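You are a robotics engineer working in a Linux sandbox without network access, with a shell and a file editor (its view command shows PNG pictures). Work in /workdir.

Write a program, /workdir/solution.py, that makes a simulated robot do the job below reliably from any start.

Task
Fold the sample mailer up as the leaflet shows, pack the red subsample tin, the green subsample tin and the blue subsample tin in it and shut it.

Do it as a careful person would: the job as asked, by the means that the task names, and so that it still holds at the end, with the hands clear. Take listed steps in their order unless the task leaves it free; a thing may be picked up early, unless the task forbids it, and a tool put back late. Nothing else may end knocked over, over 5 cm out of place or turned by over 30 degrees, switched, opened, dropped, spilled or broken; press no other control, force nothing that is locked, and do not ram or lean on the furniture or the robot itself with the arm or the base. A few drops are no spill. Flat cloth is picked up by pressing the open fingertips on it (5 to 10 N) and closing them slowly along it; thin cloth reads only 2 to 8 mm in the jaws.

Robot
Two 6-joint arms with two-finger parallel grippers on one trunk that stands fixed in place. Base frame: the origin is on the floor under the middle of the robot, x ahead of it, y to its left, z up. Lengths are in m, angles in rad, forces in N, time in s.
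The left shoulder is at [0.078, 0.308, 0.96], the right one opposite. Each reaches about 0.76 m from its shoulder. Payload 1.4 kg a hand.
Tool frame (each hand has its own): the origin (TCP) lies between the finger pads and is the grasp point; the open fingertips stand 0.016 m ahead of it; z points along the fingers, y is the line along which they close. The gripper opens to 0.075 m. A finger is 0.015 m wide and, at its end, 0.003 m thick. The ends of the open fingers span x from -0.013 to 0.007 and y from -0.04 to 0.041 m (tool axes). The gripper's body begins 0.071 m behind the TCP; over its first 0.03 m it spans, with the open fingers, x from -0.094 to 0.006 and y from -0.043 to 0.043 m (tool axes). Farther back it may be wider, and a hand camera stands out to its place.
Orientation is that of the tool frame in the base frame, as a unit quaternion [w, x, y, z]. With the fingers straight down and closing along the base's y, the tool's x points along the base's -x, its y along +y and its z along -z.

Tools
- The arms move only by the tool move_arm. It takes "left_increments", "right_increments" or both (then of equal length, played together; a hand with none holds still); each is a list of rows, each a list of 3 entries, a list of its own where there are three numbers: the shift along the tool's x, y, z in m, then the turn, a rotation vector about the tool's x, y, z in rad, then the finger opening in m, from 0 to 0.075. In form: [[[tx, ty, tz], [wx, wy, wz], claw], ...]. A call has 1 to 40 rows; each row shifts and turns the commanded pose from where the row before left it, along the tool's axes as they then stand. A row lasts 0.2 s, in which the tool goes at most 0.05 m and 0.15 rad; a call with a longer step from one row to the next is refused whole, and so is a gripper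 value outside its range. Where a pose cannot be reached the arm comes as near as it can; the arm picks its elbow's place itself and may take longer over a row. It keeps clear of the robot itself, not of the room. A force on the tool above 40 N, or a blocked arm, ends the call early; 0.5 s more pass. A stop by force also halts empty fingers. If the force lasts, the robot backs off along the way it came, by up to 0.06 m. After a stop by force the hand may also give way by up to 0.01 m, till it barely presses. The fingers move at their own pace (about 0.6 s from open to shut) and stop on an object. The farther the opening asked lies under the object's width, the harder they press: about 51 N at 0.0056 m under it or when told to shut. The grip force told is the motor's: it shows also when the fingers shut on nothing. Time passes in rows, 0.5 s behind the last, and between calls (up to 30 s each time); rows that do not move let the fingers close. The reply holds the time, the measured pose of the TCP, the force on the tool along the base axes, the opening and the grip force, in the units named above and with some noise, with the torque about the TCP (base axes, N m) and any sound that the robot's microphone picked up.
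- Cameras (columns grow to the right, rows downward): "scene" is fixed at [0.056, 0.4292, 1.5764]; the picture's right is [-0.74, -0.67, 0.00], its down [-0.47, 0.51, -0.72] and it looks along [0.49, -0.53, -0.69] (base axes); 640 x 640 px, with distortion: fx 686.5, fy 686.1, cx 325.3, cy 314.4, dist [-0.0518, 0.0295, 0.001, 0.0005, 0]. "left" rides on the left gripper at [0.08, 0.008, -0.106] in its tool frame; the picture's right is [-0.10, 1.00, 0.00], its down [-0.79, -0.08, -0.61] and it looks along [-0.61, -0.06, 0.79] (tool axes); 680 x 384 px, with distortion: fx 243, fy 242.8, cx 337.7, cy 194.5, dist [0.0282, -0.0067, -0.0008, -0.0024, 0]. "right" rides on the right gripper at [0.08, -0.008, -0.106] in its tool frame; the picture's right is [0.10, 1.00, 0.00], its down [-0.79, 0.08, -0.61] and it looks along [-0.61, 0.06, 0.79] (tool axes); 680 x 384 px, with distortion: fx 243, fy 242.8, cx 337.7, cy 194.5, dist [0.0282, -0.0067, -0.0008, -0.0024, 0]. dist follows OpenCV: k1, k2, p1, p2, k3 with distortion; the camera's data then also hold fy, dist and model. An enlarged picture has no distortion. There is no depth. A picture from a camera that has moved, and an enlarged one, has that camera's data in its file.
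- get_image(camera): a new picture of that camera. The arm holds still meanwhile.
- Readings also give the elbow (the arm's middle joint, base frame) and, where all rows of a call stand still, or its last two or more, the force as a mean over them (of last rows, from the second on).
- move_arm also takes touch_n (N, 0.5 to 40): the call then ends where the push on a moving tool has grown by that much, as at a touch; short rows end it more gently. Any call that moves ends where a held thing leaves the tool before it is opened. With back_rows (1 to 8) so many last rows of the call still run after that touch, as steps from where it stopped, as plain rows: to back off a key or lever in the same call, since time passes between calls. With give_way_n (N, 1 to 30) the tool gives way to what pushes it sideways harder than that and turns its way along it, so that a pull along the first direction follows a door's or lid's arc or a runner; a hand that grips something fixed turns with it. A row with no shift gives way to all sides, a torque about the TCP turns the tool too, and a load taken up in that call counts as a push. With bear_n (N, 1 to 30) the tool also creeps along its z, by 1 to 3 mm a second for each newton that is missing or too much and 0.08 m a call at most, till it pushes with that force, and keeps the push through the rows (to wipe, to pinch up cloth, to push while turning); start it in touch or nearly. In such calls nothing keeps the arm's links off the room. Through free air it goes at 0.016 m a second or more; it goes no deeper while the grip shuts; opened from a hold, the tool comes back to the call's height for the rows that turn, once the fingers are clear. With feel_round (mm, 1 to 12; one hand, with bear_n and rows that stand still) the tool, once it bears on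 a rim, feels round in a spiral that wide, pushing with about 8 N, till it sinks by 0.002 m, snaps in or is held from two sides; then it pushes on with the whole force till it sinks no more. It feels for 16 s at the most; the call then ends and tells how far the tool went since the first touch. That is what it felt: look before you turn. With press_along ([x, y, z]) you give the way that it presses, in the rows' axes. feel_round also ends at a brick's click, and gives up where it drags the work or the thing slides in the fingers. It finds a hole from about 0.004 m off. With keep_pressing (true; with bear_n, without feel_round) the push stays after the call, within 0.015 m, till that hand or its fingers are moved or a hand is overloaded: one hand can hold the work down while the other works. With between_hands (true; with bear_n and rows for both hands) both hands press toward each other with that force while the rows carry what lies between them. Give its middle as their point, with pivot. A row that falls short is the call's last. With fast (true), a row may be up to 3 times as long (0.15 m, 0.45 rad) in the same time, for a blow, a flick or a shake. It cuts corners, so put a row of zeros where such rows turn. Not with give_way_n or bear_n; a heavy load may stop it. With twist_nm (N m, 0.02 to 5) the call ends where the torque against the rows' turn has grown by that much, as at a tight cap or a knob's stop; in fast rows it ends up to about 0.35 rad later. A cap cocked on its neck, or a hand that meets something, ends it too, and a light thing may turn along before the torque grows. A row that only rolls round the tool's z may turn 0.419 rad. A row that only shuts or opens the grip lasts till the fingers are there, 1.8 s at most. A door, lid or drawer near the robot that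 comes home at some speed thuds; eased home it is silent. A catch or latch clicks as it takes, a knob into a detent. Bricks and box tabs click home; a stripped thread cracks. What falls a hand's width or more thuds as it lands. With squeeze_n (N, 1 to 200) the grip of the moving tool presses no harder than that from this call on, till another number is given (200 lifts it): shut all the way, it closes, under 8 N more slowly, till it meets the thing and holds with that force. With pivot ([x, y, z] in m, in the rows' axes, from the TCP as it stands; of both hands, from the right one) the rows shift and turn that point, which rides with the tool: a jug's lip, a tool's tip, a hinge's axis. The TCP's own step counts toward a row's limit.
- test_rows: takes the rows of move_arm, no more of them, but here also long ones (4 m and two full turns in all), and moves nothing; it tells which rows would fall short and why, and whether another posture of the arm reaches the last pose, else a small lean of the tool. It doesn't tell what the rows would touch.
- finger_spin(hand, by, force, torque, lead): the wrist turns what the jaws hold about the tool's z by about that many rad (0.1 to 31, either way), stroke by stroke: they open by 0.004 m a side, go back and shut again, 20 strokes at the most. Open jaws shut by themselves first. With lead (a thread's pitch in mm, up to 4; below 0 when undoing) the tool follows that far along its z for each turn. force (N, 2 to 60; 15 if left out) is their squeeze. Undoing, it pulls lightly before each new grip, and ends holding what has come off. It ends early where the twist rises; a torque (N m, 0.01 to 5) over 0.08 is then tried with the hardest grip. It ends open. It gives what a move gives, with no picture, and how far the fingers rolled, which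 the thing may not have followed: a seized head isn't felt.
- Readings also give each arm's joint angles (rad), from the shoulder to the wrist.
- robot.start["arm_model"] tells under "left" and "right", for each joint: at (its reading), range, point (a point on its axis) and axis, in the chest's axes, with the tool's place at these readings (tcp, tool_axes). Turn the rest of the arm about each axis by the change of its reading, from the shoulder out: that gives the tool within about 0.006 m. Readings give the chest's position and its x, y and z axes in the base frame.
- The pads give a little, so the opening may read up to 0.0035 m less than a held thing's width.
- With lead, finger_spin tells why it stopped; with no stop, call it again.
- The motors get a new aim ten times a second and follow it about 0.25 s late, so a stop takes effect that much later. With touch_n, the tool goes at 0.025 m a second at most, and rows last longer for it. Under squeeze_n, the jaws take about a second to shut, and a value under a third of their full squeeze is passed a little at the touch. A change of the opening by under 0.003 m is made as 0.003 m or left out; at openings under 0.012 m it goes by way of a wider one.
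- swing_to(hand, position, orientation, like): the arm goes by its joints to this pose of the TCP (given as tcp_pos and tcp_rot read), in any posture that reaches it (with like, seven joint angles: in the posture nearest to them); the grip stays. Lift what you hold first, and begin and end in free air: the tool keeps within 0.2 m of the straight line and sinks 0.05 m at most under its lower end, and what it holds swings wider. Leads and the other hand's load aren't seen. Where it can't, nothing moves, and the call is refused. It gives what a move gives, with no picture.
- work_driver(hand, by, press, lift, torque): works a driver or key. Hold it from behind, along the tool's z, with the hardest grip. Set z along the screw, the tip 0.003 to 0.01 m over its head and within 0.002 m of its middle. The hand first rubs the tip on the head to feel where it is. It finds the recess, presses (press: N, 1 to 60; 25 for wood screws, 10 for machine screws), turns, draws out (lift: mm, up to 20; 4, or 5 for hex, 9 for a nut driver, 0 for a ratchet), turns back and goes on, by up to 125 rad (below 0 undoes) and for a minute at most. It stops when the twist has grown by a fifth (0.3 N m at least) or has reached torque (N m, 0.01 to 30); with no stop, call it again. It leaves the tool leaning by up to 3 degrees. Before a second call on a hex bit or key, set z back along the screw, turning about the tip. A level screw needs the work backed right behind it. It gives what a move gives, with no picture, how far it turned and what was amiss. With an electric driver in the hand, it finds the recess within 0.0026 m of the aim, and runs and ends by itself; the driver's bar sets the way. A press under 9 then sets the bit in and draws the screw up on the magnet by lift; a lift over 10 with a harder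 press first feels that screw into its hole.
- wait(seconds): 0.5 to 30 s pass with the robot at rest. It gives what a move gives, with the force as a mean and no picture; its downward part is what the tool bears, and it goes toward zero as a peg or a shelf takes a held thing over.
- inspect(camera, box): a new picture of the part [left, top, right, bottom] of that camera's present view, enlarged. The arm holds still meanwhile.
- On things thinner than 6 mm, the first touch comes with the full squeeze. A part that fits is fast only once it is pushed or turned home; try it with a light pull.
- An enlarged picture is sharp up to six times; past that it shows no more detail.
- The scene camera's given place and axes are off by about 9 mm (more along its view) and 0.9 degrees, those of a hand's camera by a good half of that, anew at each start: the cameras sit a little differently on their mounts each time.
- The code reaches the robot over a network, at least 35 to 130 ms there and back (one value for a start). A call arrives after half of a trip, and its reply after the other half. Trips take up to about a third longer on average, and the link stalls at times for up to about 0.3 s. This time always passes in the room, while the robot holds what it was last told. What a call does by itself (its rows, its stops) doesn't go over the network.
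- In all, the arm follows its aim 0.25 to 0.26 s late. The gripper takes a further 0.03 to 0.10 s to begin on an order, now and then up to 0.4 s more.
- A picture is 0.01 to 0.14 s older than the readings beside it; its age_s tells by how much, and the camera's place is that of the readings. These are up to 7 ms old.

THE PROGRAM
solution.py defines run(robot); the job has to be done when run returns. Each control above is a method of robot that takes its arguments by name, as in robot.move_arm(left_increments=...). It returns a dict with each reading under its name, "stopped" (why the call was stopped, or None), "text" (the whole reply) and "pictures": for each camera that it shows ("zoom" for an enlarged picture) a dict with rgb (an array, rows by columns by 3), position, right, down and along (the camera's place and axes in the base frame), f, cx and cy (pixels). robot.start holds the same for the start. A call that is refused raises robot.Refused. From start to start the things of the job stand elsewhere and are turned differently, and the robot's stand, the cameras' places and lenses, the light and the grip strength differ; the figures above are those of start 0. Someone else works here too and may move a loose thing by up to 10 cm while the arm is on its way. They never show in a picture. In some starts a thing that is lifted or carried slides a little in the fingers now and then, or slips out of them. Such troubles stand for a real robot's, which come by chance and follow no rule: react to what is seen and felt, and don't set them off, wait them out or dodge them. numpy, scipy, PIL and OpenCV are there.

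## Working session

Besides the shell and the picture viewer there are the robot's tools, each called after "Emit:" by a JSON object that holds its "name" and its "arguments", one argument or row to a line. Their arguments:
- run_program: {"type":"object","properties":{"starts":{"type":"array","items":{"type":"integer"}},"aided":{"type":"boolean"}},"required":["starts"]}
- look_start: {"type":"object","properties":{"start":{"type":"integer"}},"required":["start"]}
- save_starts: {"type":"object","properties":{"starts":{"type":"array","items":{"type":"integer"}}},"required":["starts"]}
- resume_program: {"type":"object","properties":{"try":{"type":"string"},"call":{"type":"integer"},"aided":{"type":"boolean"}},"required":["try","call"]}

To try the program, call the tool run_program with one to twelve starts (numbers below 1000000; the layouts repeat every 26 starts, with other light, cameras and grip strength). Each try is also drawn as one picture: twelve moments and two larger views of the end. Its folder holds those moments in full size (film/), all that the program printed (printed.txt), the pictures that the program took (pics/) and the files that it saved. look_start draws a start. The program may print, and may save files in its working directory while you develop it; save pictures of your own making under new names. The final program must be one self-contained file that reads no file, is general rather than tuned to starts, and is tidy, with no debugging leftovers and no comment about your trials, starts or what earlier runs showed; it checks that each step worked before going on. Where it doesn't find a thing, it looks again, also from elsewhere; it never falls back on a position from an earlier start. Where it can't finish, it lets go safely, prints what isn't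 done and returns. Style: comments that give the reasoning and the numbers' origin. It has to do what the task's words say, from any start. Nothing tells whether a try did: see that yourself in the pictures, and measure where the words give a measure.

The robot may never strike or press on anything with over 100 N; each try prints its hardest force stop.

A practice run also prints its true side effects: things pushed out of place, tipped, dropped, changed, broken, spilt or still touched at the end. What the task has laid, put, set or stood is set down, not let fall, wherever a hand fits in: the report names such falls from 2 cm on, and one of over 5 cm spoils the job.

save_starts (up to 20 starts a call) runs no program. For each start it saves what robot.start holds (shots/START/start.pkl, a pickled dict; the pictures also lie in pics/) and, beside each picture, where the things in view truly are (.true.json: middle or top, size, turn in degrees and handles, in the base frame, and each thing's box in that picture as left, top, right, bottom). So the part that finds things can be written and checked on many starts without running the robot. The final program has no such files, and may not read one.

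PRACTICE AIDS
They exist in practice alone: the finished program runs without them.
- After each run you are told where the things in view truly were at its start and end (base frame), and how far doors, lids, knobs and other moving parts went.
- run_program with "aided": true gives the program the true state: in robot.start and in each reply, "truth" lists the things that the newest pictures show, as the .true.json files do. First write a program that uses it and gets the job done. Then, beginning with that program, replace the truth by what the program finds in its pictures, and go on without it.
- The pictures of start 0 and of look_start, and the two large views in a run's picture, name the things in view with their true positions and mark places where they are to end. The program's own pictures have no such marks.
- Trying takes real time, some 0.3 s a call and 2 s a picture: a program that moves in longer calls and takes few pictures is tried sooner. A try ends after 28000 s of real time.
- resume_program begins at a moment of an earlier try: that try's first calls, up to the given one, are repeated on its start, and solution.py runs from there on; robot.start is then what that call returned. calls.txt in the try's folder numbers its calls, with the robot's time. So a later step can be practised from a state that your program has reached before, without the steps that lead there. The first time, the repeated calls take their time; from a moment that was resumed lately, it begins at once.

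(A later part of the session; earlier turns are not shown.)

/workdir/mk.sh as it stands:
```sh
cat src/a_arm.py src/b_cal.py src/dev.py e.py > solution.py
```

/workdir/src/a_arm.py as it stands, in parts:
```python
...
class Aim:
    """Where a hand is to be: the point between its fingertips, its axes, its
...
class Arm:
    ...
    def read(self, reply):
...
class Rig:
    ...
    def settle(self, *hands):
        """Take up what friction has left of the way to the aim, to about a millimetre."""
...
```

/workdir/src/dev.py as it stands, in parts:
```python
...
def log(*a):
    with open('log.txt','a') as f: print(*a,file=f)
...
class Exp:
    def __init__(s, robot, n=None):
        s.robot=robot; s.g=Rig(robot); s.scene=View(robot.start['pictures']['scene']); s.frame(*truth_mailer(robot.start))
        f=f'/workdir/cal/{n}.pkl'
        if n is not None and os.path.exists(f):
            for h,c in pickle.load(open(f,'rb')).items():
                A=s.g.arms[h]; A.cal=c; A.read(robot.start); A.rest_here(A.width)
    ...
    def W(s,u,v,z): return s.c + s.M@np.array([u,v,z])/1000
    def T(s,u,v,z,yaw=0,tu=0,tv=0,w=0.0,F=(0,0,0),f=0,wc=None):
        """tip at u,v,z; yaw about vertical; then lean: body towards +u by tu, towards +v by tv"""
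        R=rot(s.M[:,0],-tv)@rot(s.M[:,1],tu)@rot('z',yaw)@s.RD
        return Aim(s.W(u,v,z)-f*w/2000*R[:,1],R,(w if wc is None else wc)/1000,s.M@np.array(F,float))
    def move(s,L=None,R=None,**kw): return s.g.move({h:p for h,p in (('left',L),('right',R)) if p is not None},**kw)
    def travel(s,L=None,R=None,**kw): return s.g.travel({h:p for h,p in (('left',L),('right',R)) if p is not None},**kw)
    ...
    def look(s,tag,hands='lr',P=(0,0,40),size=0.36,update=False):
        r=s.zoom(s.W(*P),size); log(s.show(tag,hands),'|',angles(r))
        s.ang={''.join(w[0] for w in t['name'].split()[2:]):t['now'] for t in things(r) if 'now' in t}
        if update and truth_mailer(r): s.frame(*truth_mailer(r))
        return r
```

Emit:
{"name": "run_program", "arguments": {
  "starts": [14,2,3,15,4],
  "aided": true
}}

```text
start 14: the program ran to its end; ended at 67 s after 43 calls; force stops 0; side effects: none; picture: runs/022_start14/film.png
truly, at the start (base frame, m): sample mailer middle [0.415, -0.036, 0.741], turned -94.0 degrees; subsample tin middle [0.647, 0.247, 0.749], turned -32.0 degrees; sample mailer inside top [0.419, -0.037, 0.743], turned -94.0 degrees; subsample tin middle [0.669, 0.095, 0.749], turned 157.0 degrees; subsample tin middle [0.541, -0.316, 0.749], turned -140.0 degrees; sample mailer right front ear middle [0.329, -0.143, 0.741], turned to -0.0 degrees (shut 90.0, open 0.0); sample mailer right wall top middle [0.405, -0.191, 0.741], turned to -0.0 degrees (shut 90.0, open 0.0); sample mailer right outer wall middle [0.407, -0.158, 0.741], turned to -0.0 degrees (shut 90.0, open 0.0); sample mailer right inner wall middle [0.402, -0.222, 0.741], turned to -0.0 degrees (shut 90.0, open 0.0); sample mailer right back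 ear middle [0.486, -0.154, 0.741], turned to 0.0 degrees (shut 90.0, open 0.0); sample mailer front wall middle [0.335, -0.031, 0.741], turned to -0.0 degrees (shut 90.0, open 0.0); sample mailer back wall middle [0.496, -0.042, 0.741], turned to -0.0 degrees (shut 90.0, open 0.0); sample mailer right lid wing middle [0.568, -0.15, 0.741], turned to 0.0 degrees (shut 90.0, open 0.0); sample mailer left front ear middle [0.344, 0.081, 0.741], turned to -0.0 degrees (shut 90.0, open 0.0); sample mailer lid middle [0.574, -0.047, 0.741], turned to -0.0 degrees (shut 90.0, open 0.0); sample mailer left outer wall middle [0.423, 0.086, 0.741], turned to -0.0 degrees (shut 90.0, open 0.0)
truly, at the end (base frame, m): sample mailer middle [0.415, -0.036, 0.741], turned -94.0 degrees; subsample tin middle [0.647, 0.247, 0.749], turned -32.0 degrees; sample mailer inside top [0.419, -0.037, 0.743], turned -94.0 degrees; subsample tin middle [0.669, 0.095, 0.749], turned 157.0 degrees; subsample tin middle [0.541, -0.316, 0.749], turned -140.0 degrees; sample mailer right inner wall middle [0.402, -0.222, 0.741], turned to -0.0 degrees (shut 90.0, open 0.0); sample mailer right wall top middle [0.405, -0.191, 0.741], turned to -0.0 degrees (shut 90.0, open 0.0); sample mailer right front ear middle [0.329, -0.143, 0.741], turned to -0.0 degrees (shut 90.0, open 0.0); sample mailer right outer wall middle [0.407, -0.158, 0.741], turned to -0.0 degrees (shut 90.0, open 0.0); sample mailer left inner wall middle [0.428, 0.15, 0.741], turned to -0.0 degrees (shut 90.0, open 0.0); sample mailer left wall top middle [0.426, 0.118, 0.741], turned to -0.0 degrees (shut 90.0, open 0.0); sample mailer right back ear middle [0.486, -0.154, 0.741], turned to 0.0 degrees (shut 90.0, open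 0.0); sample mailer left front ear middle [0.344, 0.081, 0.741], turned to -0.0 degrees (shut 90.0, open 0.0); sample mailer left outer wall middle [0.423, 0.086, 0.741], turned to -0.0 degrees (shut 90.0, open 0.0); sample mailer right lid wing middle [0.568, -0.15, 0.741], turned to 0.0 degrees (shut 90.0, open 0.0); sample mailer front wall middle [0.335, -0.031, 0.741], turned to -0.0 degrees (shut 90.0, open 0.0)
truly, parts that move: sample mailer right front ear turns from 90 (shut) to 0 (open) degrees: -0 at the start, -0 to -0 on the way, -0 at the end; sample mailer right wall top turns from 90 (shut) to 0 (open) degrees: -0 at the start, -0 to -0 on the way, -0 at the end; sample mailer right outer wall turns from 90 (shut) to 0 (open) degrees: -0 at the start, -0 to -0 on the way, -0 at the end; sample mailer right inner wall turns from 90 (shut) to 0 (open) degrees: -0 at the start, -0 to -0 on the way, -0 at the end; sample mailer right back ear turns from 90 (shut) to 0 (open) degrees: 0 at the start, 0 to 0 on the way, 0 at the end; sample mailer front wall turns from 90 (shut) to 0 (open) degrees: -0 at the start, -0 to -0 on the way, -0 at the end; sample mailer back wall turns from 90 (shut) to 0 (open) degrees: -0 at the start, -0 to -0 on the way, -0 at the end; sample mailer right lid wing turns from 90 (shut) to 0 (open) degrees: 0 at the start, 0 to 0 on the way, 0 at the end

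start 2: the program ran to its end; ended at 70 s after 43 calls; force stops 0; side effects: none; picture: runs/022_start2/film.png
truly, at the start (base frame, m): sample mailer middle [0.401, -0.128, 0.741], turned -103.0 degrees; subsample tin middle [0.583, 0.07, 0.749], turned -150.0 degrees; sample mailer inside top [0.405, -0.129, 0.743], turned -103.0 degrees; subsample tin middle [0.53, 0.172, 0.749], turned 168.0 degrees; subsample tin middle [0.588, -0.329, 0.749], turned 92.0 degrees; sample mailer right front ear middle [0.298, -0.219, 0.741], turned to -0.0 degrees (shut 90.0, open 0.0); sample mailer front wall middle [0.323, -0.11, 0.741], turned to 0.0 degrees (shut 90.0, open 0.0); sample mailer right outer wall middle [0.373, -0.247, 0.741], turned to -0.0 degrees (shut 90.0, open 0.0); sample mailer right wall top middle [0.365, -0.279, 0.741], turned to -0.0 degrees (shut 90.0, open 0.0); sample mailer right inner wall middle [0.358, -0.309, 0.741], turned to -0.0 degrees (shut 90.0, open 0.0); sample mailer left front ear middle [0.35, 0.0, 0.741], turned to -0.0 degrees (shut 90.0, open 0.0); sample mailer right back ear middle [0.452, -0.256, 0.741], turned to 0.0 degrees (shut 90.0, open 0.0); sample mailer back wall middle [0.479, -0.147, 0.741], turned to -0.0 degrees (shut 90.0, open 0.0); sample mailer left outer wall middle [0.429, -0.009, 0.741], turned to -0.0 degrees (shut 90.0, open 0.0); sample mailer left wall top middle [0.437, 0.023, 0.741], turned to -0.0 degrees (shut 90.0, open 0.0); sample mailer left back ear middle [0.504, -0.037, 0.741], turned to 0.0 degrees (shut 90.0, open 0.0)
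truly, at the end (base frame, m): sample mailer middle [0.401, -0.128, 0.741], turned -103.0 degrees; subsample tin middle [0.583, 0.07, 0.749], turned -150.0 degrees; sample mailer inside top [0.405, -0.129, 0.743], turned -103.0 degrees; subsample tin middle [0.53, 0.172, 0.749], turned 168.0 degrees; subsample tin middle [0.588, -0.329, 0.749], turned 92.0 degrees; sample mailer right inner wall middle [0.358, -0.309, 0.741], turned to -0.0 degrees (shut 90.0, open 0.0); sample mailer right wall top middle [0.365, -0.279, 0.741], turned to -0.0 degrees (shut 90.0, open 0.0); sample mailer right outer wall middle [0.373, -0.247, 0.741], turned to -0.0 degrees (shut 90.0, open 0.0); sample mailer right front ear middle [0.298, -0.219, 0.741], turned to -0.0 degrees (shut 90.0, open 0.0); sample mailer right back ear middle [0.452, -0.256, 0.741], turned to 0.0 degrees (shut 90.0, open 0.0); sample mailer right lid wing middle [0.533, -0.265, 0.741], turned to 0.0 degrees (shut 90.0, open 0.0); sample mailer front wall middle [0.323, -0.11, 0.741], turned to 0.0 degrees (shut 90.0, open 0.0); sample mailer back wall middle [0.479, -0.147, 0.741], turned to -0.0 degrees (shut 90.0, open 0.0); sample mailer lid middle [0.556, -0.165, 0.741], turned to -0.0 degrees (shut 90.0, open 0.0); sample mailer left inner wall middle [0.444, 0.053, 0.741], turned to -0.0 degrees (shut 90.0, open 0.0); sample mailer tuck flap middle [0.629, -0.182, 0.741], turned to -0.0 degrees (shut 90.0, open 0.0)
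truly, parts that move: sample mailer right front ear turns from 90 (shut) to 0 (open) degrees: -0 at the start, -0 to -0 on the way, -0 at the end; sample mailer front wall turns from 90 (shut) to 0 (open) degrees: 0 at the start, 0 to 0 on the way, 0 at the end; sample mailer right outer wall turns from 90 (shut) to 0 (open) degrees: -0 at the start, -0 to -0 on the way, -0 at the end; sample mailer right wall top turns from 90 (shut) to 0 (open) degrees: -0 at the start, -0 to -0 on the way, -0 at the end; sample mailer right inner wall turns from 90 (shut) to 0 (open) degrees: -0 at the start, -0 to -0 on the way, -0 at the end; sample mailer left front ear turns from 90 (shut) to 0 (open) degrees: -0 at the start, -0 to -0 on the way, -0 at the end; sample mailer right back ear turns from 90 (shut) to 0 (open) degrees: 0 at the start, 0 to 0 on the way, 0 at the end; sample mailer back wall turns from 90 (shut) to 0 (open) degrees: -0 at the start, -0 to -0 on the way, -0 at the end

start 3: the program ran to its end; ended at 73 s after 43 calls; force stops 0; side effects: none; picture: runs/022_start3/film.png
truly, at the start (base frame, m): sample mailer middle [0.466, -0.072, 0.741], turned -98.0 degrees; subsample tin middle [0.501, 0.233, 0.749], turned 121.0 degrees; sample mailer inside top [0.47, -0.072, 0.743], turned -98.0 degrees; subsample tin middle [0.524, 0.308, 0.749], turned -115.0 degrees; subsample tin middle [0.641, -0.327, 0.749], turned -10.0 degrees; sample mailer left front ear middle [0.403, 0.051, 0.741], turned to -0.0 degrees (shut 90.0, open 0.0); sample mailer left inner wall middle [0.492, 0.113, 0.741], turned to -0.0 degrees (shut 90.0, open 0.0); sample mailer left wall top middle [0.487, 0.082, 0.741], turned to -0.0 degrees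 (shut 90.0, open 0.0); sample mailer left outer wall middle [0.483, 0.05, 0.741], turned to -0.0 degrees (shut 90.0, open 0.0); sample mailer front wall middle [0.387, -0.061, 0.741], turned to 0.0 degrees (shut 90.0, open 0.0); sample mailer left back ear middle [0.56, 0.029, 0.741], turned to 0.0 degrees (shut 90.0, open 0.0); sample mailer right inner wall middle [0.441, -0.256, 0.741], turned to -0.0 degrees (shut 90.0, open 0.0); sample mailer right front ear middle [0.373, -0.172, 0.741], turned to -0.0 degrees (shut 90.0, open 0.0); sample mailer right wall top middle [0.445, -0.225, 0.741], turned to -0.0 degrees (shut 90.0, open 0.0); sample mailer back wall middle [0.546, -0.082, 0.741], turned to -0.0 degrees (shut 90.0, open 0.0); sample mailer right outer wall middle [0.45, -0.193, 0.741], turned to -0.0 degrees (shut 90.0, open 0.0)
truly, at the end (base frame, m): sample mailer middle [0.466, -0.072, 0.741], turned -98.0 degrees; subsample tin middle [0.501, 0.233, 0.749], turned 121.0 degrees; sample mailer inside top [0.47, -0.072, 0.743], turned -98.0 degrees; subsample tin middle [0.524, 0.308, 0.749], turned -115.0 degrees; subsample tin middle [0.641, -0.327, 0.749], turned -10.0 degrees; sample mailer right inner wall middle [0.441, -0.256, 0.741], turned to -0.0 degrees (shut 90.0, open 0.0); sample mailer right wall top middle [0.445, -0.225, 0.741], turned to -0.0 degrees (shut 90.0, open 0.0); sample mailer right front ear middle [0.373, -0.172, 0.741], turned to -0.0 degrees (shut 90.0, open 0.0); sample mailer right outer wall middle [0.45, -0.193, 0.741], turned to -0.0 degrees (shut 90.0, open 0.0); sample mailer right back ear middle [0.529, -0.194, 0.741], turned to 0.0 degrees (shut 90.0, open 0.0); sample mailer left inner wall middle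 [0.492, 0.113, 0.741], turned to -0.0 degrees (shut 90.0, open 0.0); sample mailer front wall middle [0.387, -0.061, 0.741], turned to 0.0 degrees (shut 90.0, open 0.0); sample mailer left front ear middle [0.403, 0.051, 0.741], turned to -0.0 degrees (shut 90.0, open 0.0); sample mailer left wall top middle [0.487, 0.082, 0.741], turned to -0.0 degrees (shut 90.0, open 0.0); sample mailer right lid wing middle [0.611, -0.195, 0.741], turned to 0.0 degrees (shut 90.0, open 0.0); sample mailer left outer wall middle [0.483, 0.05, 0.741], turned to -0.0 degrees (shut 90.0, open 0.0)
truly, parts that move: sample mailer left front ear turns from 90 (shut) to 0 (open) degrees: -0 at the start, -0 to -0 on the way, -0 at the end; sample mailer left inner wall turns from 90 (shut) to 0 (open) degrees: -0 at the start, -0 to -0 on the way, -0 at the end; sample mailer left wall top turns from 90 (shut) to 0 (open) degrees: -0 at the start, -0 to -0 on the way, -0 at the end; sample mailer left outer wall turns from 90 (shut) to 0 (open) degrees: -0 at the start, -0 to -0 on the way, -0 at the end; sample mailer front wall turns from 90 (shut) to 0 (open) degrees: 0 at the start, 0 to 0 on the way, 0 at the end; sample mailer left back ear turns from 90 (shut) to 0 (open) degrees: 0 at the start, 0 to 0 on the way, 0 at the end; sample mailer right inner wall turns from 90 (shut) to 0 (open) degrees: -0 at the start, -0 to -0 on the way, -0 at the end; sample mailer right front ear turns from 90 (shut) to 0 (open) degrees: -0 at the start, -0 to -0 on the way, -0 at the end

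start 15: the program ran to its end; ended at 71 s after 43 calls; force stops 0; side effects: none; picture: runs/022_start15/film.png
truly, at the start (base frame, m): sample mailer middle [0.427, -0.042, 0.741], turned -97.0 degrees; subsample tin middle [0.498, 0.216, 0.749], turned -120.0 degrees; sample mailer inside top [0.431, -0.042, 0.743], turned -97.0 degrees; subsample tin middle [0.609, 0.157, 0.749], turned -179.0 degrees; subsample tin middle [0.563, -0.313, 0.749], turned -100.0 degrees; sample mailer left front ear middle [0.361, 0.079, 0.741], turned to -0.0 degrees (shut 90.0, open 0.0); sample mailer left inner wall middle [0.448, 0.144, 0.741], turned to -0.0 degrees (shut 90.0, open 0.0); sample mailer left wall top middle [0.445, 0.112, 0.741], turned to -0.0 degrees (shut 90.0, open 0.0); sample mailer left outer wall middle [0.441, 0.08, 0.741], turned to -0.0 degrees (shut 90.0, open 0.0); sample mailer right front ear middle [0.336, -0.144, 0.741], turned to -0.0 degrees (shut 90.0, open 0.0); sample mailer front wall middle [0.347, -0.032, 0.741], turned to 0.0 degrees (shut 90.0, open 0.0); sample mailer right outer wall middle [0.413, -0.163, 0.741], turned to -0.0 degrees (shut 90.0, open 0.0); sample mailer left back ear middle [0.518, 0.061, 0.741], turned to 0.0 degrees (shut 90.0, open 0.0); sample mailer right wall top middle [0.409, -0.195, 0.741], turned to -0.0 degrees (shut 90.0, open 0.0); sample mailer right inner wall middle [0.406, -0.227, 0.741], turned to -0.0 degrees (shut 90.0, open 0.0); sample mailer right back ear middle [0.493, -0.162, 0.741], turned to 0.0 degrees (shut 90.0, open 0.0)
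truly, at the end (base frame, m): sample mailer middle [0.427, -0.042, 0.741], turned -97.0 degrees; subsample tin middle [0.498, 0.216, 0.749], turned -120.0 degrees; sample mailer inside top [0.431, -0.042, 0.743], turned -97.0 degrees; subsample tin middle [0.609, 0.157, 0.749], turned -179.0 degrees; subsample tin middle [0.563, -0.313, 0.749], turned -100.0 degrees; sample mailer right inner wall middle [0.406, -0.227, 0.741], turned to -0.0 degrees (shut 90.0, open 0.0); sample mailer right wall top middle [0.409, -0.195, 0.741], turned to -0.0 degrees (shut 90.0, open 0.0); sample mailer right outer wall middle [0.413, -0.163, 0.741], turned to -0.0 degrees (shut 90.0, open 0.0); sample mailer right front ear middle [0.336, -0.144, 0.741], turned to -0.0 degrees (shut 90.0, open 0.0); sample mailer left inner wall middle [0.448, 0.144, 0.741], turned to -0.0 degrees (shut 90.0, open 0.0); sample mailer right back ear middle [0.493, -0.162, 0.741], turned to 0.0 degrees (shut 90.0, open 0.0); sample mailer left wall top middle [0.445, 0.112, 0.741], turned to -0.0 degrees (shut 90.0, open 0.0); sample mailer left front ear middle [0.361, 0.079, 0.741], turned to -0.0 degrees (shut 90.0, open 0.0); sample mailer left outer wall middle [0.441, 0.08, 0.741], turned to -0.0 degrees (shut 90.0, open 0.0); sample mailer right lid wing middle [0.574, -0.162, 0.741], turned to 0.0 degrees (shut 90.0, open 0.0); sample mailer front wall middle [0.347, -0.032, 0.741], turned to 0.0 degrees (shut 90.0, open 0.0)
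truly, parts that move: sample mailer left front ear turns from 90 (shut) to 0 (open) degrees: -0 at the start, -0 to -0 on the way, -0 at the end; sample mailer left inner wall turns from 90 (shut) to 0 (open) degrees: -0 at the start, -0 to -0 on the way, -0 at the end; sample mailer left wall top turns from 90 (shut) to 0 (open) degrees: -0 at the start, -0 to -0 on the way, -0 at the end; sample mailer left outer wall turns from 90 (shut) to 0 (open) degrees: -0 at the start, -0 to -0 on the way, -0 at the end; sample mailer right front ear turns from 90 (shut) to 0 (open) degrees: -0 at the start, -0 to -0 on the way, -0 at the end; sample mailer front wall turns from 90 (shut) to 0 (open) degrees: 0 at the start, 0 to 0 on the way, 0 at the end; sample mailer right outer wall turns from 90 (shut) to 0 (open) degrees: -0 at the start, -0 to -0 on the way, -0 at the end; sample mailer left back ear turns from 90 (shut) to 0 (open) degrees: 0 at the start, 0 to 0 on the way, 0 at the end

start 4: the program ran to its end; ended at 76 s after 43 calls; force stops 0; side effects: none; picture: runs/022_start4/film.png
truly, at the start (base frame, m): sample mailer middle [0.371, -0.073, 0.741], turned -80.0 degrees; subsample tin middle [0.492, 0.24, 0.749], turned 175.0 degrees; sample mailer inside top [0.375, -0.073, 0.743], turned -80.0 degrees; subsample tin middle [0.472, 0.141, 0.749], turned 151.0 degrees; subsample tin middle [0.467, -0.323, 0.749], turned -48.0 degrees; sample mailer left inner wall middle [0.338, 0.11, 0.741], turned to -0.0 degrees (shut 90.0, open 0.0); sample mailer left wall top middle [0.344, 0.079, 0.741], turned to -0.0 degrees (shut 90.0, open 0.0); sample mailer left outer wall middle [0.35, 0.047, 0.741], turned to -0.0 degrees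 (shut 90.0, open 0.0); sample mailer left front ear middle [0.274, 0.023, 0.741], turned to -0.0 degrees (shut 90.0, open 0.0); sample mailer left back ear middle [0.429, 0.051, 0.741], turned to 0.0 degrees (shut 90.0, open 0.0); sample mailer right front ear middle [0.313, -0.198, 0.741], turned to -0.0 degrees (shut 90.0, open 0.0); sample mailer front wall middle [0.292, -0.088, 0.741], turned to 0.0 degrees (shut 90.0, open 0.0); sample mailer right outer wall middle [0.393, -0.194, 0.741], turned to -0.0 degrees (shut 90.0, open 0.0); sample mailer right wall top middle [0.399, -0.226, 0.741], turned to -0.0 degrees (shut 90.0, open 0.0); sample mailer right inner wall middle [0.404, -0.257, 0.741], turned to -0.0 degrees (shut 90.0, open 0.0); sample mailer left lid wing middle [0.51, 0.056, 0.741], turned to 0.0 degrees (shut 90.0, open 0.0)
truly, at the end (base frame, m): sample mailer middle [0.371, -0.073, 0.741], turned -80.0 degrees; subsample tin middle [0.492, 0.24, 0.749], turned 175.0 degrees; sample mailer inside top [0.375, -0.073, 0.743], turned -80.0 degrees; subsample tin middle [0.472, 0.141, 0.749], turned 151.0 degrees; subsample tin middle [0.467, -0.323, 0.749], turned -48.0 degrees; sample mailer right inner wall middle [0.404, -0.257, 0.741], turned to -0.0 degrees (shut 90.0, open 0.0); sample mailer right wall top middle [0.399, -0.226, 0.741], turned to -0.0 degrees (shut 90.0, open 0.0); sample mailer right front ear middle [0.313, -0.198, 0.741], turned to -0.0 degrees (shut 90.0, open 0.0); sample mailer right outer wall middle [0.393, -0.194, 0.741], turned to -0.0 degrees (shut 90.0, open 0.0); sample mailer right back ear middle [0.469, -0.17, 0.741], turned to 0.0 degrees (shut 90.0, open 0.0); sample mailer left inner wall middle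 [0.338, 0.11, 0.741], turned to -0.0 degrees (shut 90.0, open 0.0); sample mailer front wall middle [0.292, -0.088, 0.741], turned to 0.0 degrees (shut 90.0, open 0.0); sample mailer left wall top middle [0.344, 0.079, 0.741], turned to -0.0 degrees (shut 90.0, open 0.0); sample mailer right lid wing middle [0.547, -0.147, 0.741], turned to 0.0 degrees (shut 90.0, open 0.0); sample mailer left outer wall middle [0.35, 0.047, 0.741], turned to -0.0 degrees (shut 90.0, open 0.0); sample mailer back wall middle [0.451, -0.059, 0.741], turned to -0.0 degrees (shut 90.0, open 0.0)
truly, parts that move: sample mailer left inner wall turns from 90 (shut) to 0 (open) degrees: -0 at the start, -0 to -0 on the way, -0 at the end; sample mailer left wall top turns from 90 (shut) to 0 (open) degrees: -0 at the start, -0 to -0 on the way, -0 at the end; sample mailer left outer wall turns from 90 (shut) to 0 (open) degrees: -0 at the start, -0 to -0 on the way, -0 at the end; sample mailer left front ear turns from 90 (shut) to 0 (open) degrees: -0 at the start, -0 to -0 on the way, -0 at the end; sample mailer left back ear turns from 90 (shut) to 0 (open) degrees: 0 at the start, 0 to 0 on the way, 0 at the end; sample mailer right front ear turns from 90 (shut) to 0 (open) degrees: -0 at the start, -0 to -0 on the way, -0 at the end; sample mailer front wall turns from 90 (shut) to 0 (open) degrees: 0 at the start, 0 to 0 on the way, 0 at the end; sample mailer right outer wall turns from 90 (shut) to 0 (open) degrees: -0 at the start, -0 to -0 on the way, -0 at the end
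```

```bash
cd /workdir && for s in 14 2 3 15 4; do echo $s; cat runs/022_start$s/log.txt; cp runs/022_start$s/cal.pkl cal/$s.pkl; done; cat runs/022_start14/printed.txt | head
```

```text
14
miss [ 1.3  0.8  0.7  1.4  1.   0.7 29.  14.   1.1  0.4  0.8  0.9  1.2  1.4
  1.   1.7  0.8  0.7  0.7  1. ]
left [-0.4, 0.0, -0.1, 3.5, -1.2, 0.0, 1.9, -2.7, -5.4, 0.7, -0.0, 0.0, 15.4, 1.8, -5.7, -0.1, -0.8, 0.0]
right [-0.4, 0.7, -0.3, -5.6, -0.2, -0.1, -12.9, -3.7, 14.0, -0.1, 0.1, 0.0, -23.9, 1.2, 0.7, -0.5, -1.3, -0.0]
2
miss [0.9 0.8 0.4 1.7 0.5 0.7 0.7 0.9 0.4 0.6 0.8 0.9 0.7 0.8 0.5 0.8 1.  1.9
 0.3 0.7]
left [-0.4, 0.4, -0.7, -1.8, -0.8, -1.0, -1.8, 3.6, 12.0, -0.3, -0.1, 0.0, -7.8, -2.1, -0.8, 0.1, -0.7, 0.0]
right [0.2, -0.5, -0.3, 0.7, 0.5, -2.6, -6.4, 5.9, 5.6, -0.4, -0.1, -0.1, 3.0, 2.0, -3.2, -0.0, -0.2, 0.0]
3
miss [1.  0.9 0.5 1.5 0.6 0.8 1.  0.8 0.9 0.7 0.6 0.6 0.9 1.1 0.8 1.  2.2 0.4
 0.1 0.8]
left [0.4, -0.0, -0.8, -1.1, 0.6, -0.1, -1.2, 6.3, -1.9, -0.1, -0.3, -0.0, -4.5, 0.2, -3.3, 0.0, -0.5, -0.0]
right [0.1, 0.4, -0.2, 1.0, 0.9, 0.2, -9.0, -2.6, -3.6, -0.1, 0.1, 0.0, 4.2, 2.1, -4.5, -0.0, -1.2, 0.0]
15
miss [1.3 1.7 2.7 1.6 0.6 1.6 0.9 1.2 0.8 1.3 0.8 0.7 1.4 1.5 1.  1.8 0.8 1.
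 0.5 1.3]
left [-0.6, 0.3, -0.5, 2.5, -2.3, 2.7, -8.7, -2.0, 3.5, -0.1, -0.1, -0.1, 12.1, 3.9, -3.5, 0.3, -0.5, 0.0]
right [-0.3, 0.2, -0.6, -4.3, -1.0, 2.6, 0.3, 3.9, 1.4, -0.1, -0.2, 0.1, -20.2, -4.9, 0.7, -0.1, -0.7, -0.0]
4
miss [1.4 0.4 1.3 1.6 1.3 2.  0.7 0.7 1.  1.1 1.5 1.3 2.6 1.7 1.1 0.8 0.7 1.4
 1.2 1. ]
left [-0.1, -0.2, -0.4, -4.0, 1.1, -1.6, 2.9, 1.0, 2.5, 0.5, -0.5, 0.1, -18.9, -3.4, 0.8, -0.1, -0.3, 0.0]
right [0.4, -0.5, 0.5, -0.1, 0.5, -0.9, 5.0, 0.4, -0.4, -0.4, -0.1, -0.0, 5.2, 0.6, -2.9, -0.0, -0.5, 0.0]
```

View /workdir/v/leaf.png

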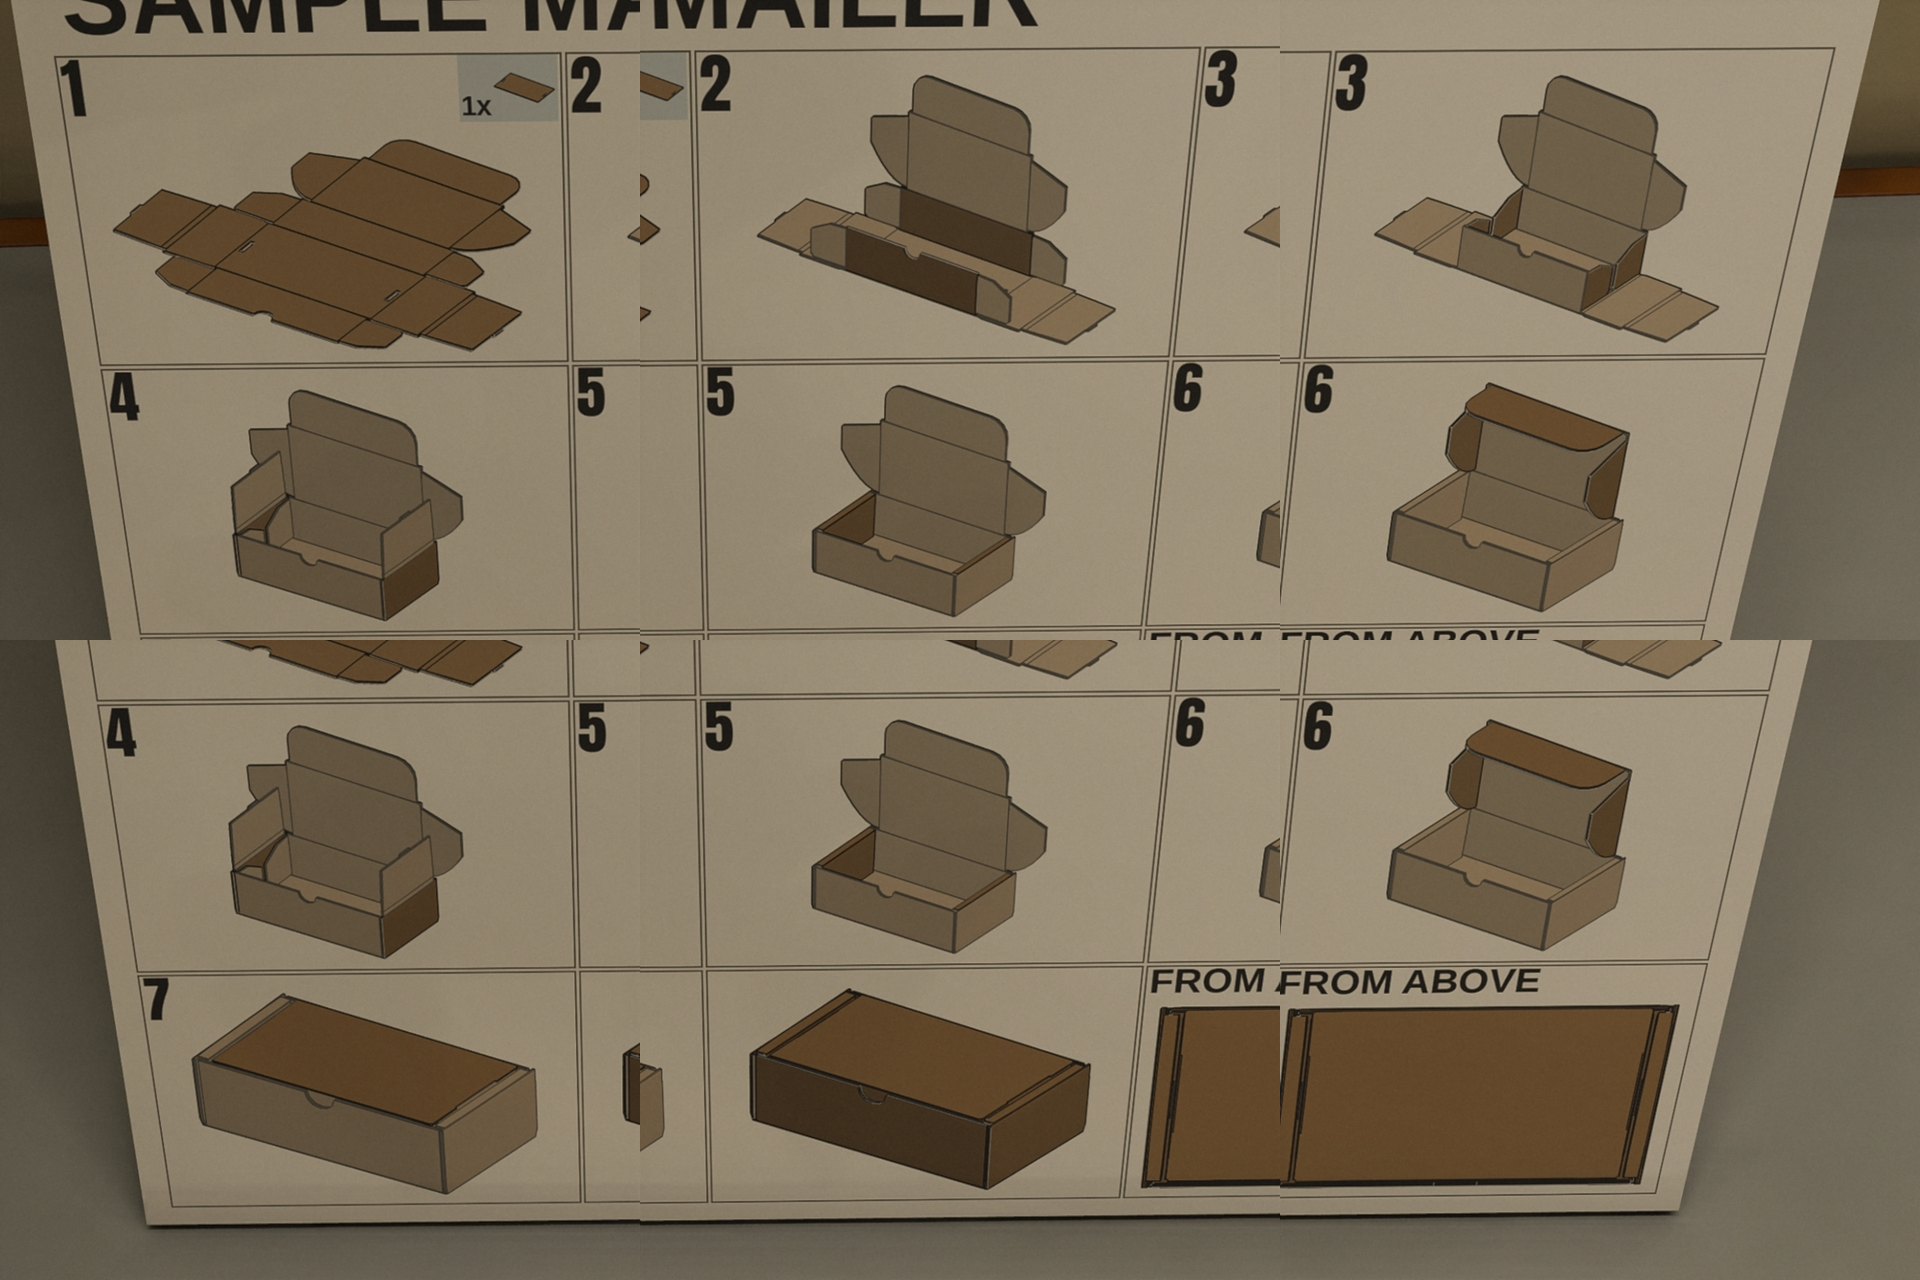

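View /workdir/v/hand.png

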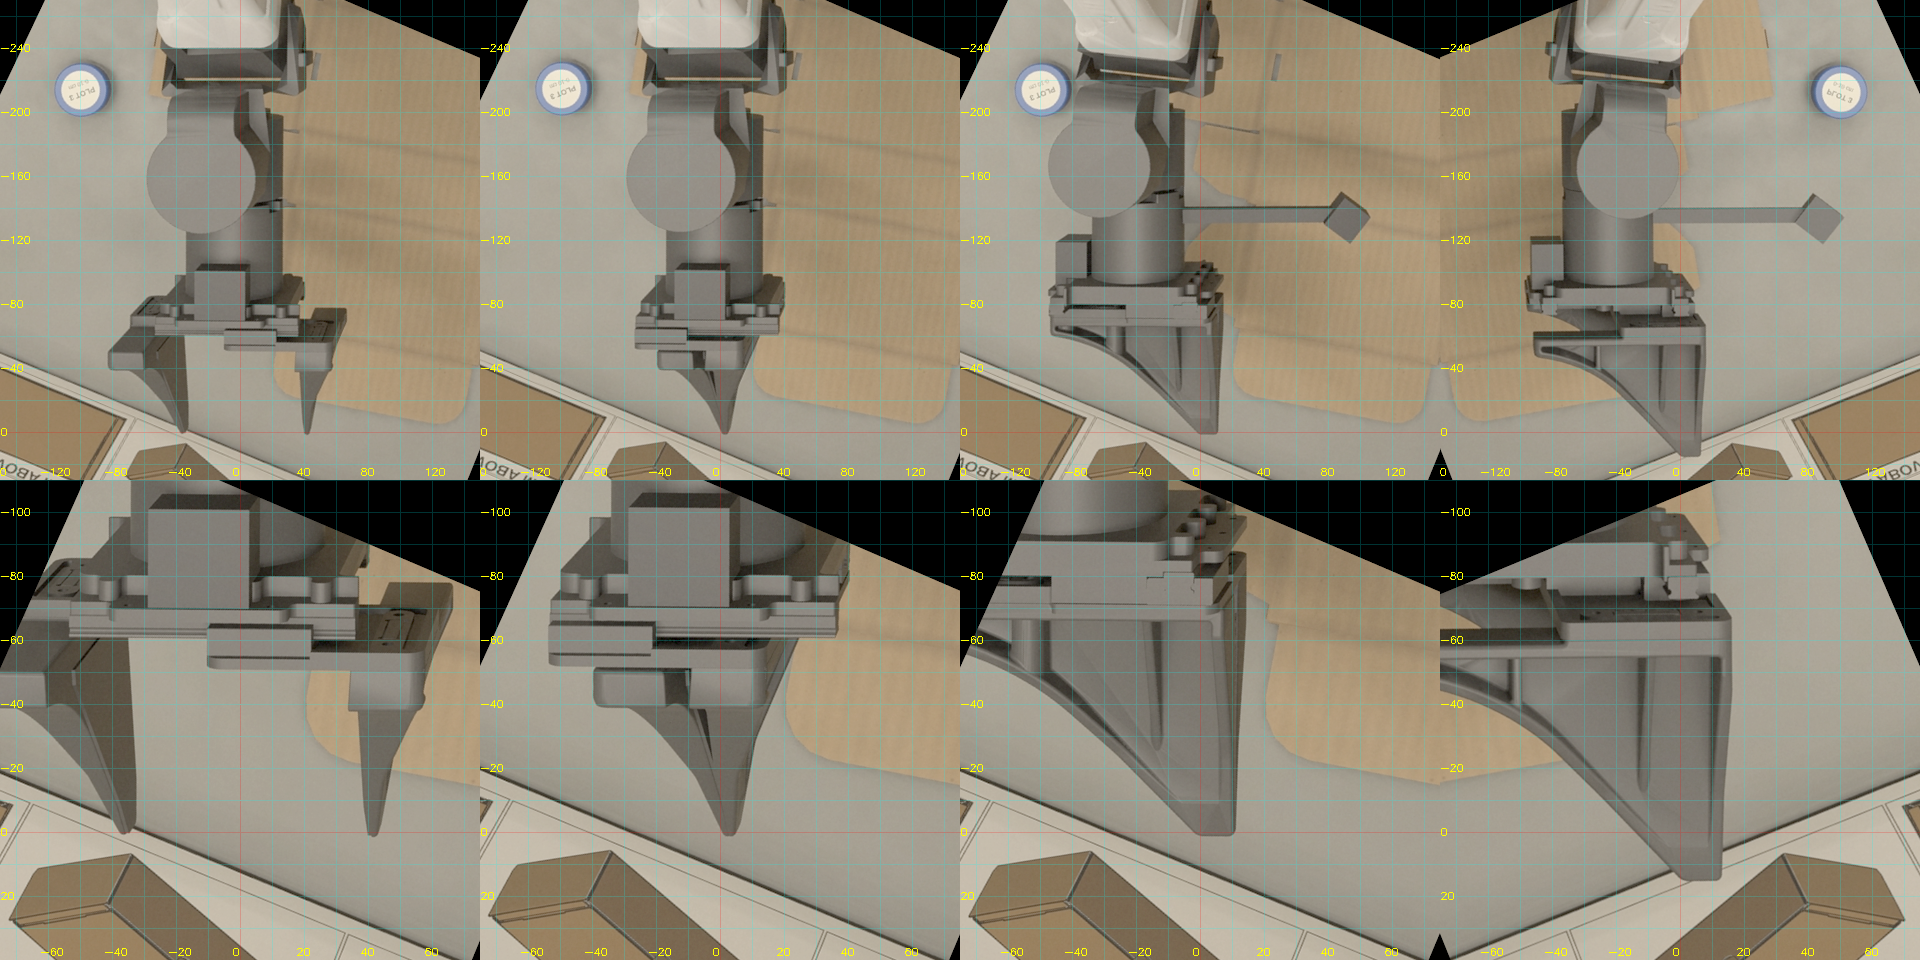

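View /workdir/v/rect.png

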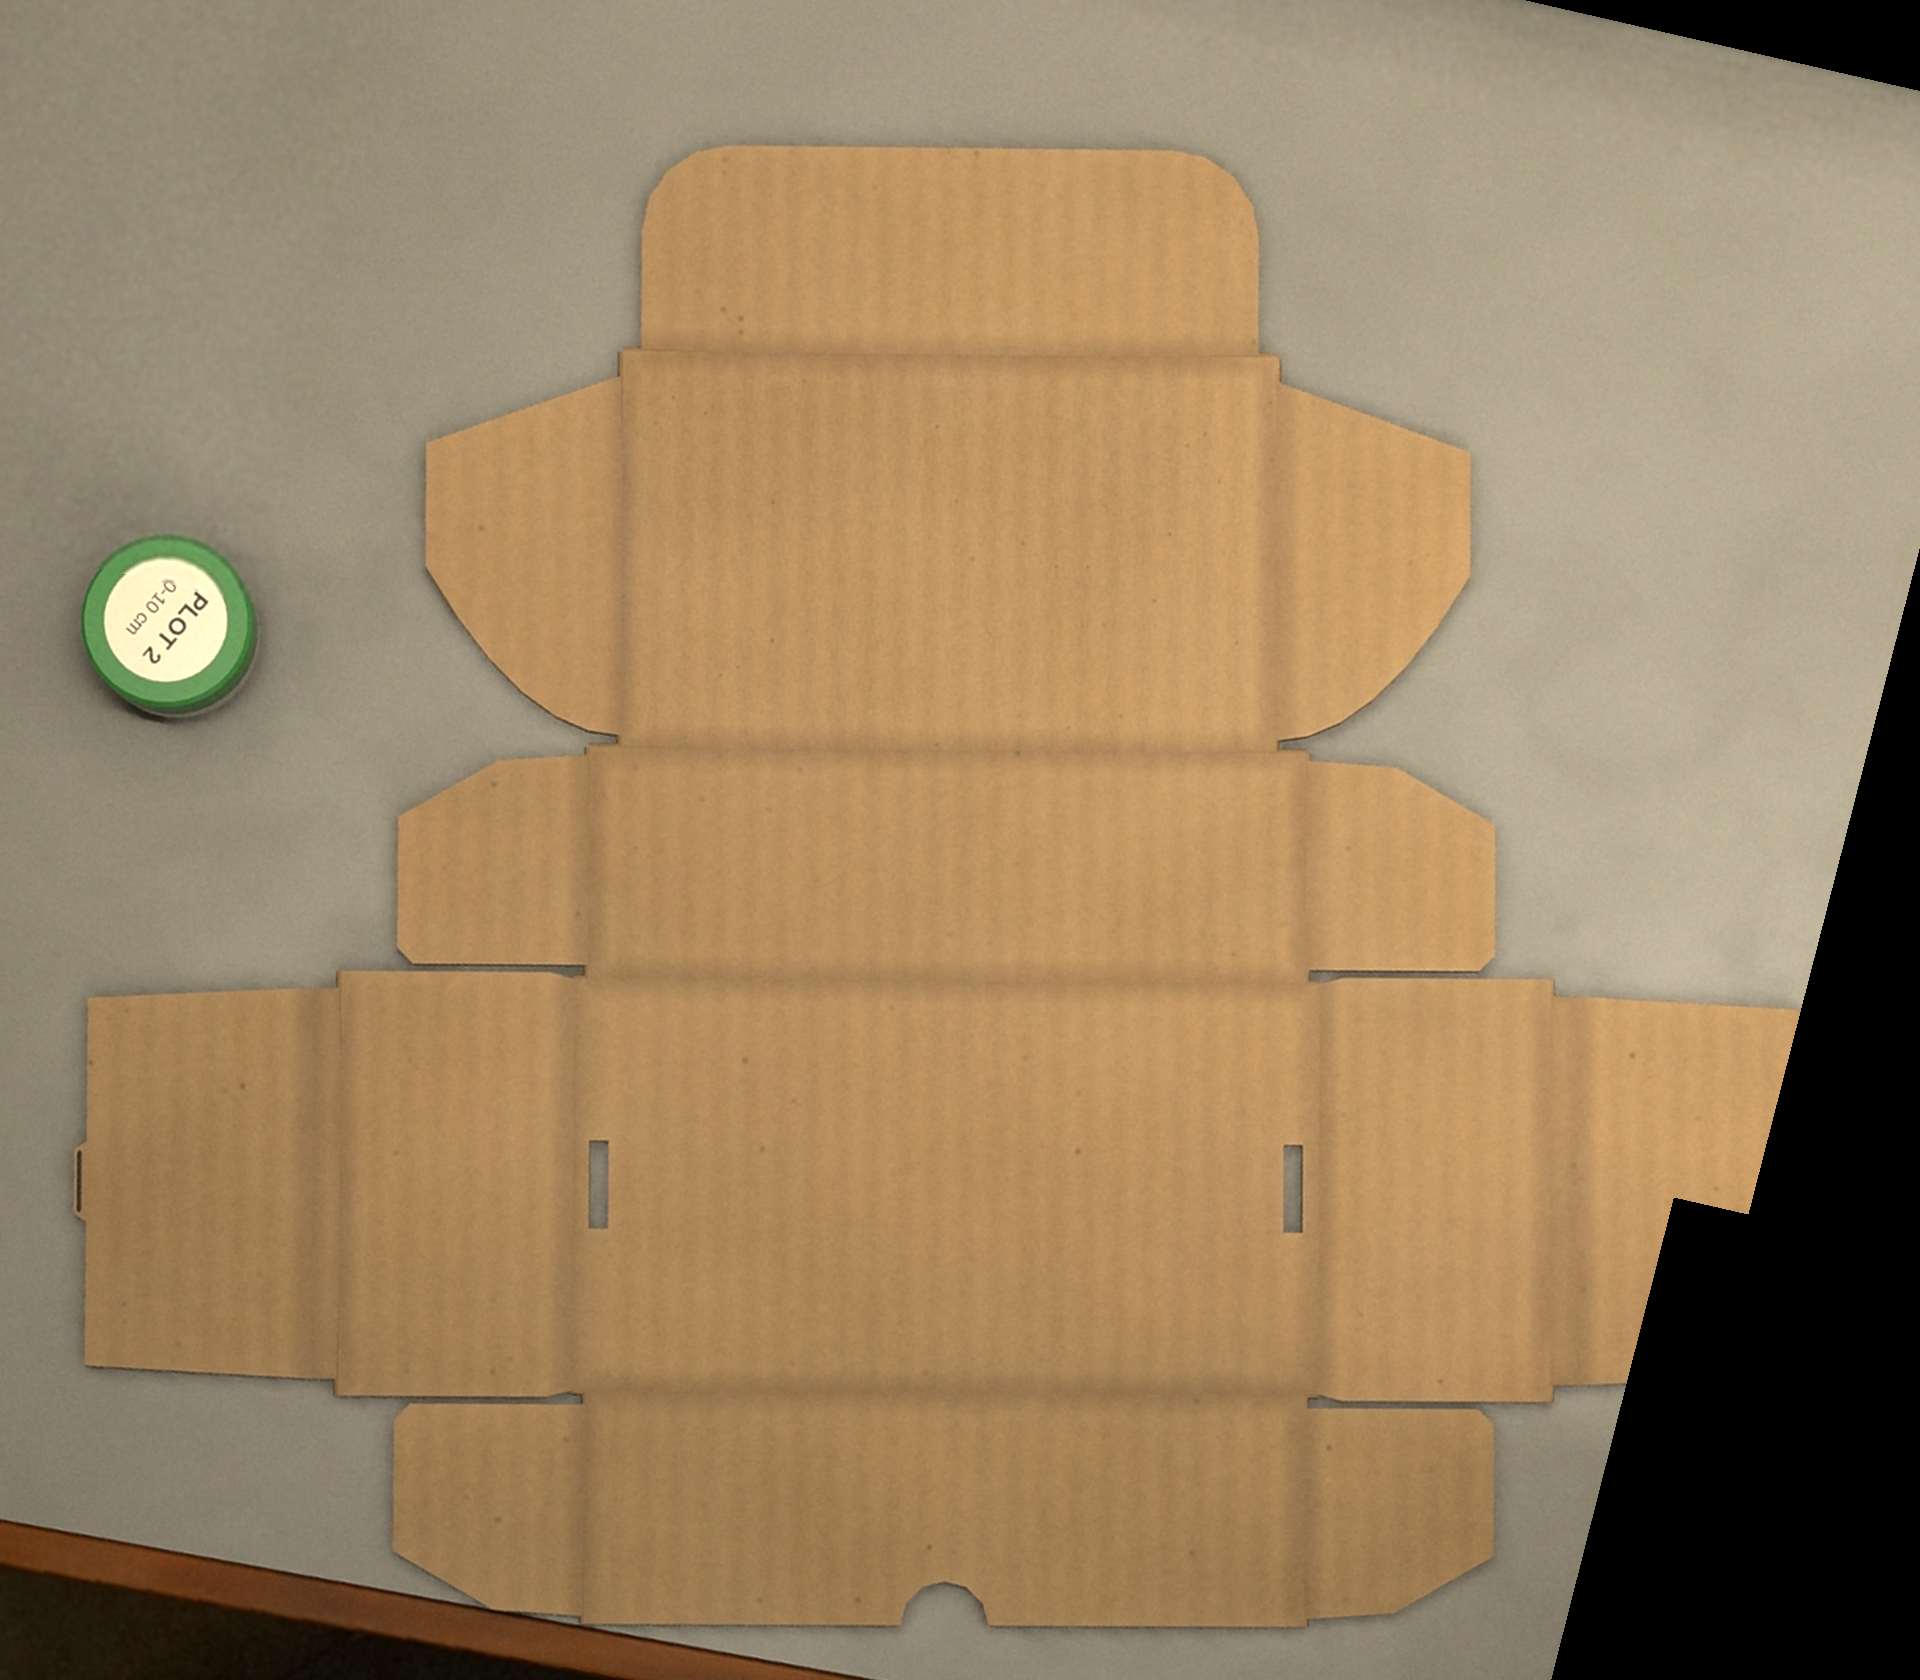

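```bash
cd /workdir && python3 - <<'E'
s=open('src/dev.py').read()
s=s.replace("""        f=f'/workdir/cal/{n}.pkl'
""","""        key={(415,-36):14,(401,-128):2,(466,-72):3,(427,-42):15,(371,-73):4}
        if n is None: n=key.get(tuple(np.round(s.c[:2]*1000).astype(int).tolist()))
        s.n=n; f=f'/workdir/cal/{n}.pkl'; log('start',n,os.path.exists(f))
""")
s=s.replace("F=(0,0,0),f=0,wc=None):","F=(0,0,0),f=0,wc=None,low=False):")
s=s.replace("""        return Aim(s.W(u,v,z)-f""","""        if low: z+=6*abs(R[2,0])+(max(0,-2.5*f*R[2,1]) if f else 2.5*abs(R[2,1]))
        return Aim(s.W(u,v,z)-f""")
open('src/dev.py','w').write(s)
E
cat > e.py <<'E'
def run(robot):
    x=Exp(robot); T=x.T
    tv={14:-35,2:-35,15:-25,4:-35,3:-45}[x.n]
    H=lambda z,F=0:T(-55,45,z,-90,-30,0,66,(0,0,-F),low=True)
    P=lambda v,z,F=(0,0,0),tv=tv:T(55,v,z,90,25,tv,75,F,f=1,low=True)
    def arc(th,r,F=0,tv=tv):
        t=math.radians(th); return P(-51.5-r*math.cos(t)-1.4*math.sin(t),1.4+r*math.sin(t)-1.4*math.cos(t),(0,F*math.cos(t),-F*math.sin(t)),tv)
    x.travel(L=H(60),R=P(-122,60)); x.move(L=H(10),R=P(-122,10)); x.g.settle('left','right')
    x.move(L=[H(2.8),H(2.8,12)],R=[P(-120,0),P(-118,0,(0,0,-1.5))],step=0.005)
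    x.move(R=[P(-109.3,0,(0,0,-1.5)),P(-109.3,0,(0,3,-1))],step=0.004); x.look('edge')
    x.move(R=[arc(10,58,3),arc(20,57,2.5)],step=0.004); x.look('20')
    x.move(R=[arc(30,52,1),arc(45,46),arc(60,45),arc(75,45),arc(90,45)],step=0.008); x.look('90')
    last=90
    for top in (110,130,150,175):
        x.move(R=[arc(t,45,0,-20) for t in list(range(last,top,15))+[top]],step=0.01); x.look(f'{top}')
        last=int(0.64*top-12)-25
        x.move(R=[arc(t,45,0,-20) for t in list(range(top,last,-15))+[last]],step=0.015); x.look('rest')
    x.move(R=P(-125,80),L=H(60)); x.look('end')
E
sh mk.sh; python3 mock.py 14,2,15,4,3
```

```text
14 ok 16 38
2 ok 17 38
15 ok 16 36
4 ok 16 36
3 call 0 the left hand cannot reach [ 0.518 -0.024  0.803] [8]
```

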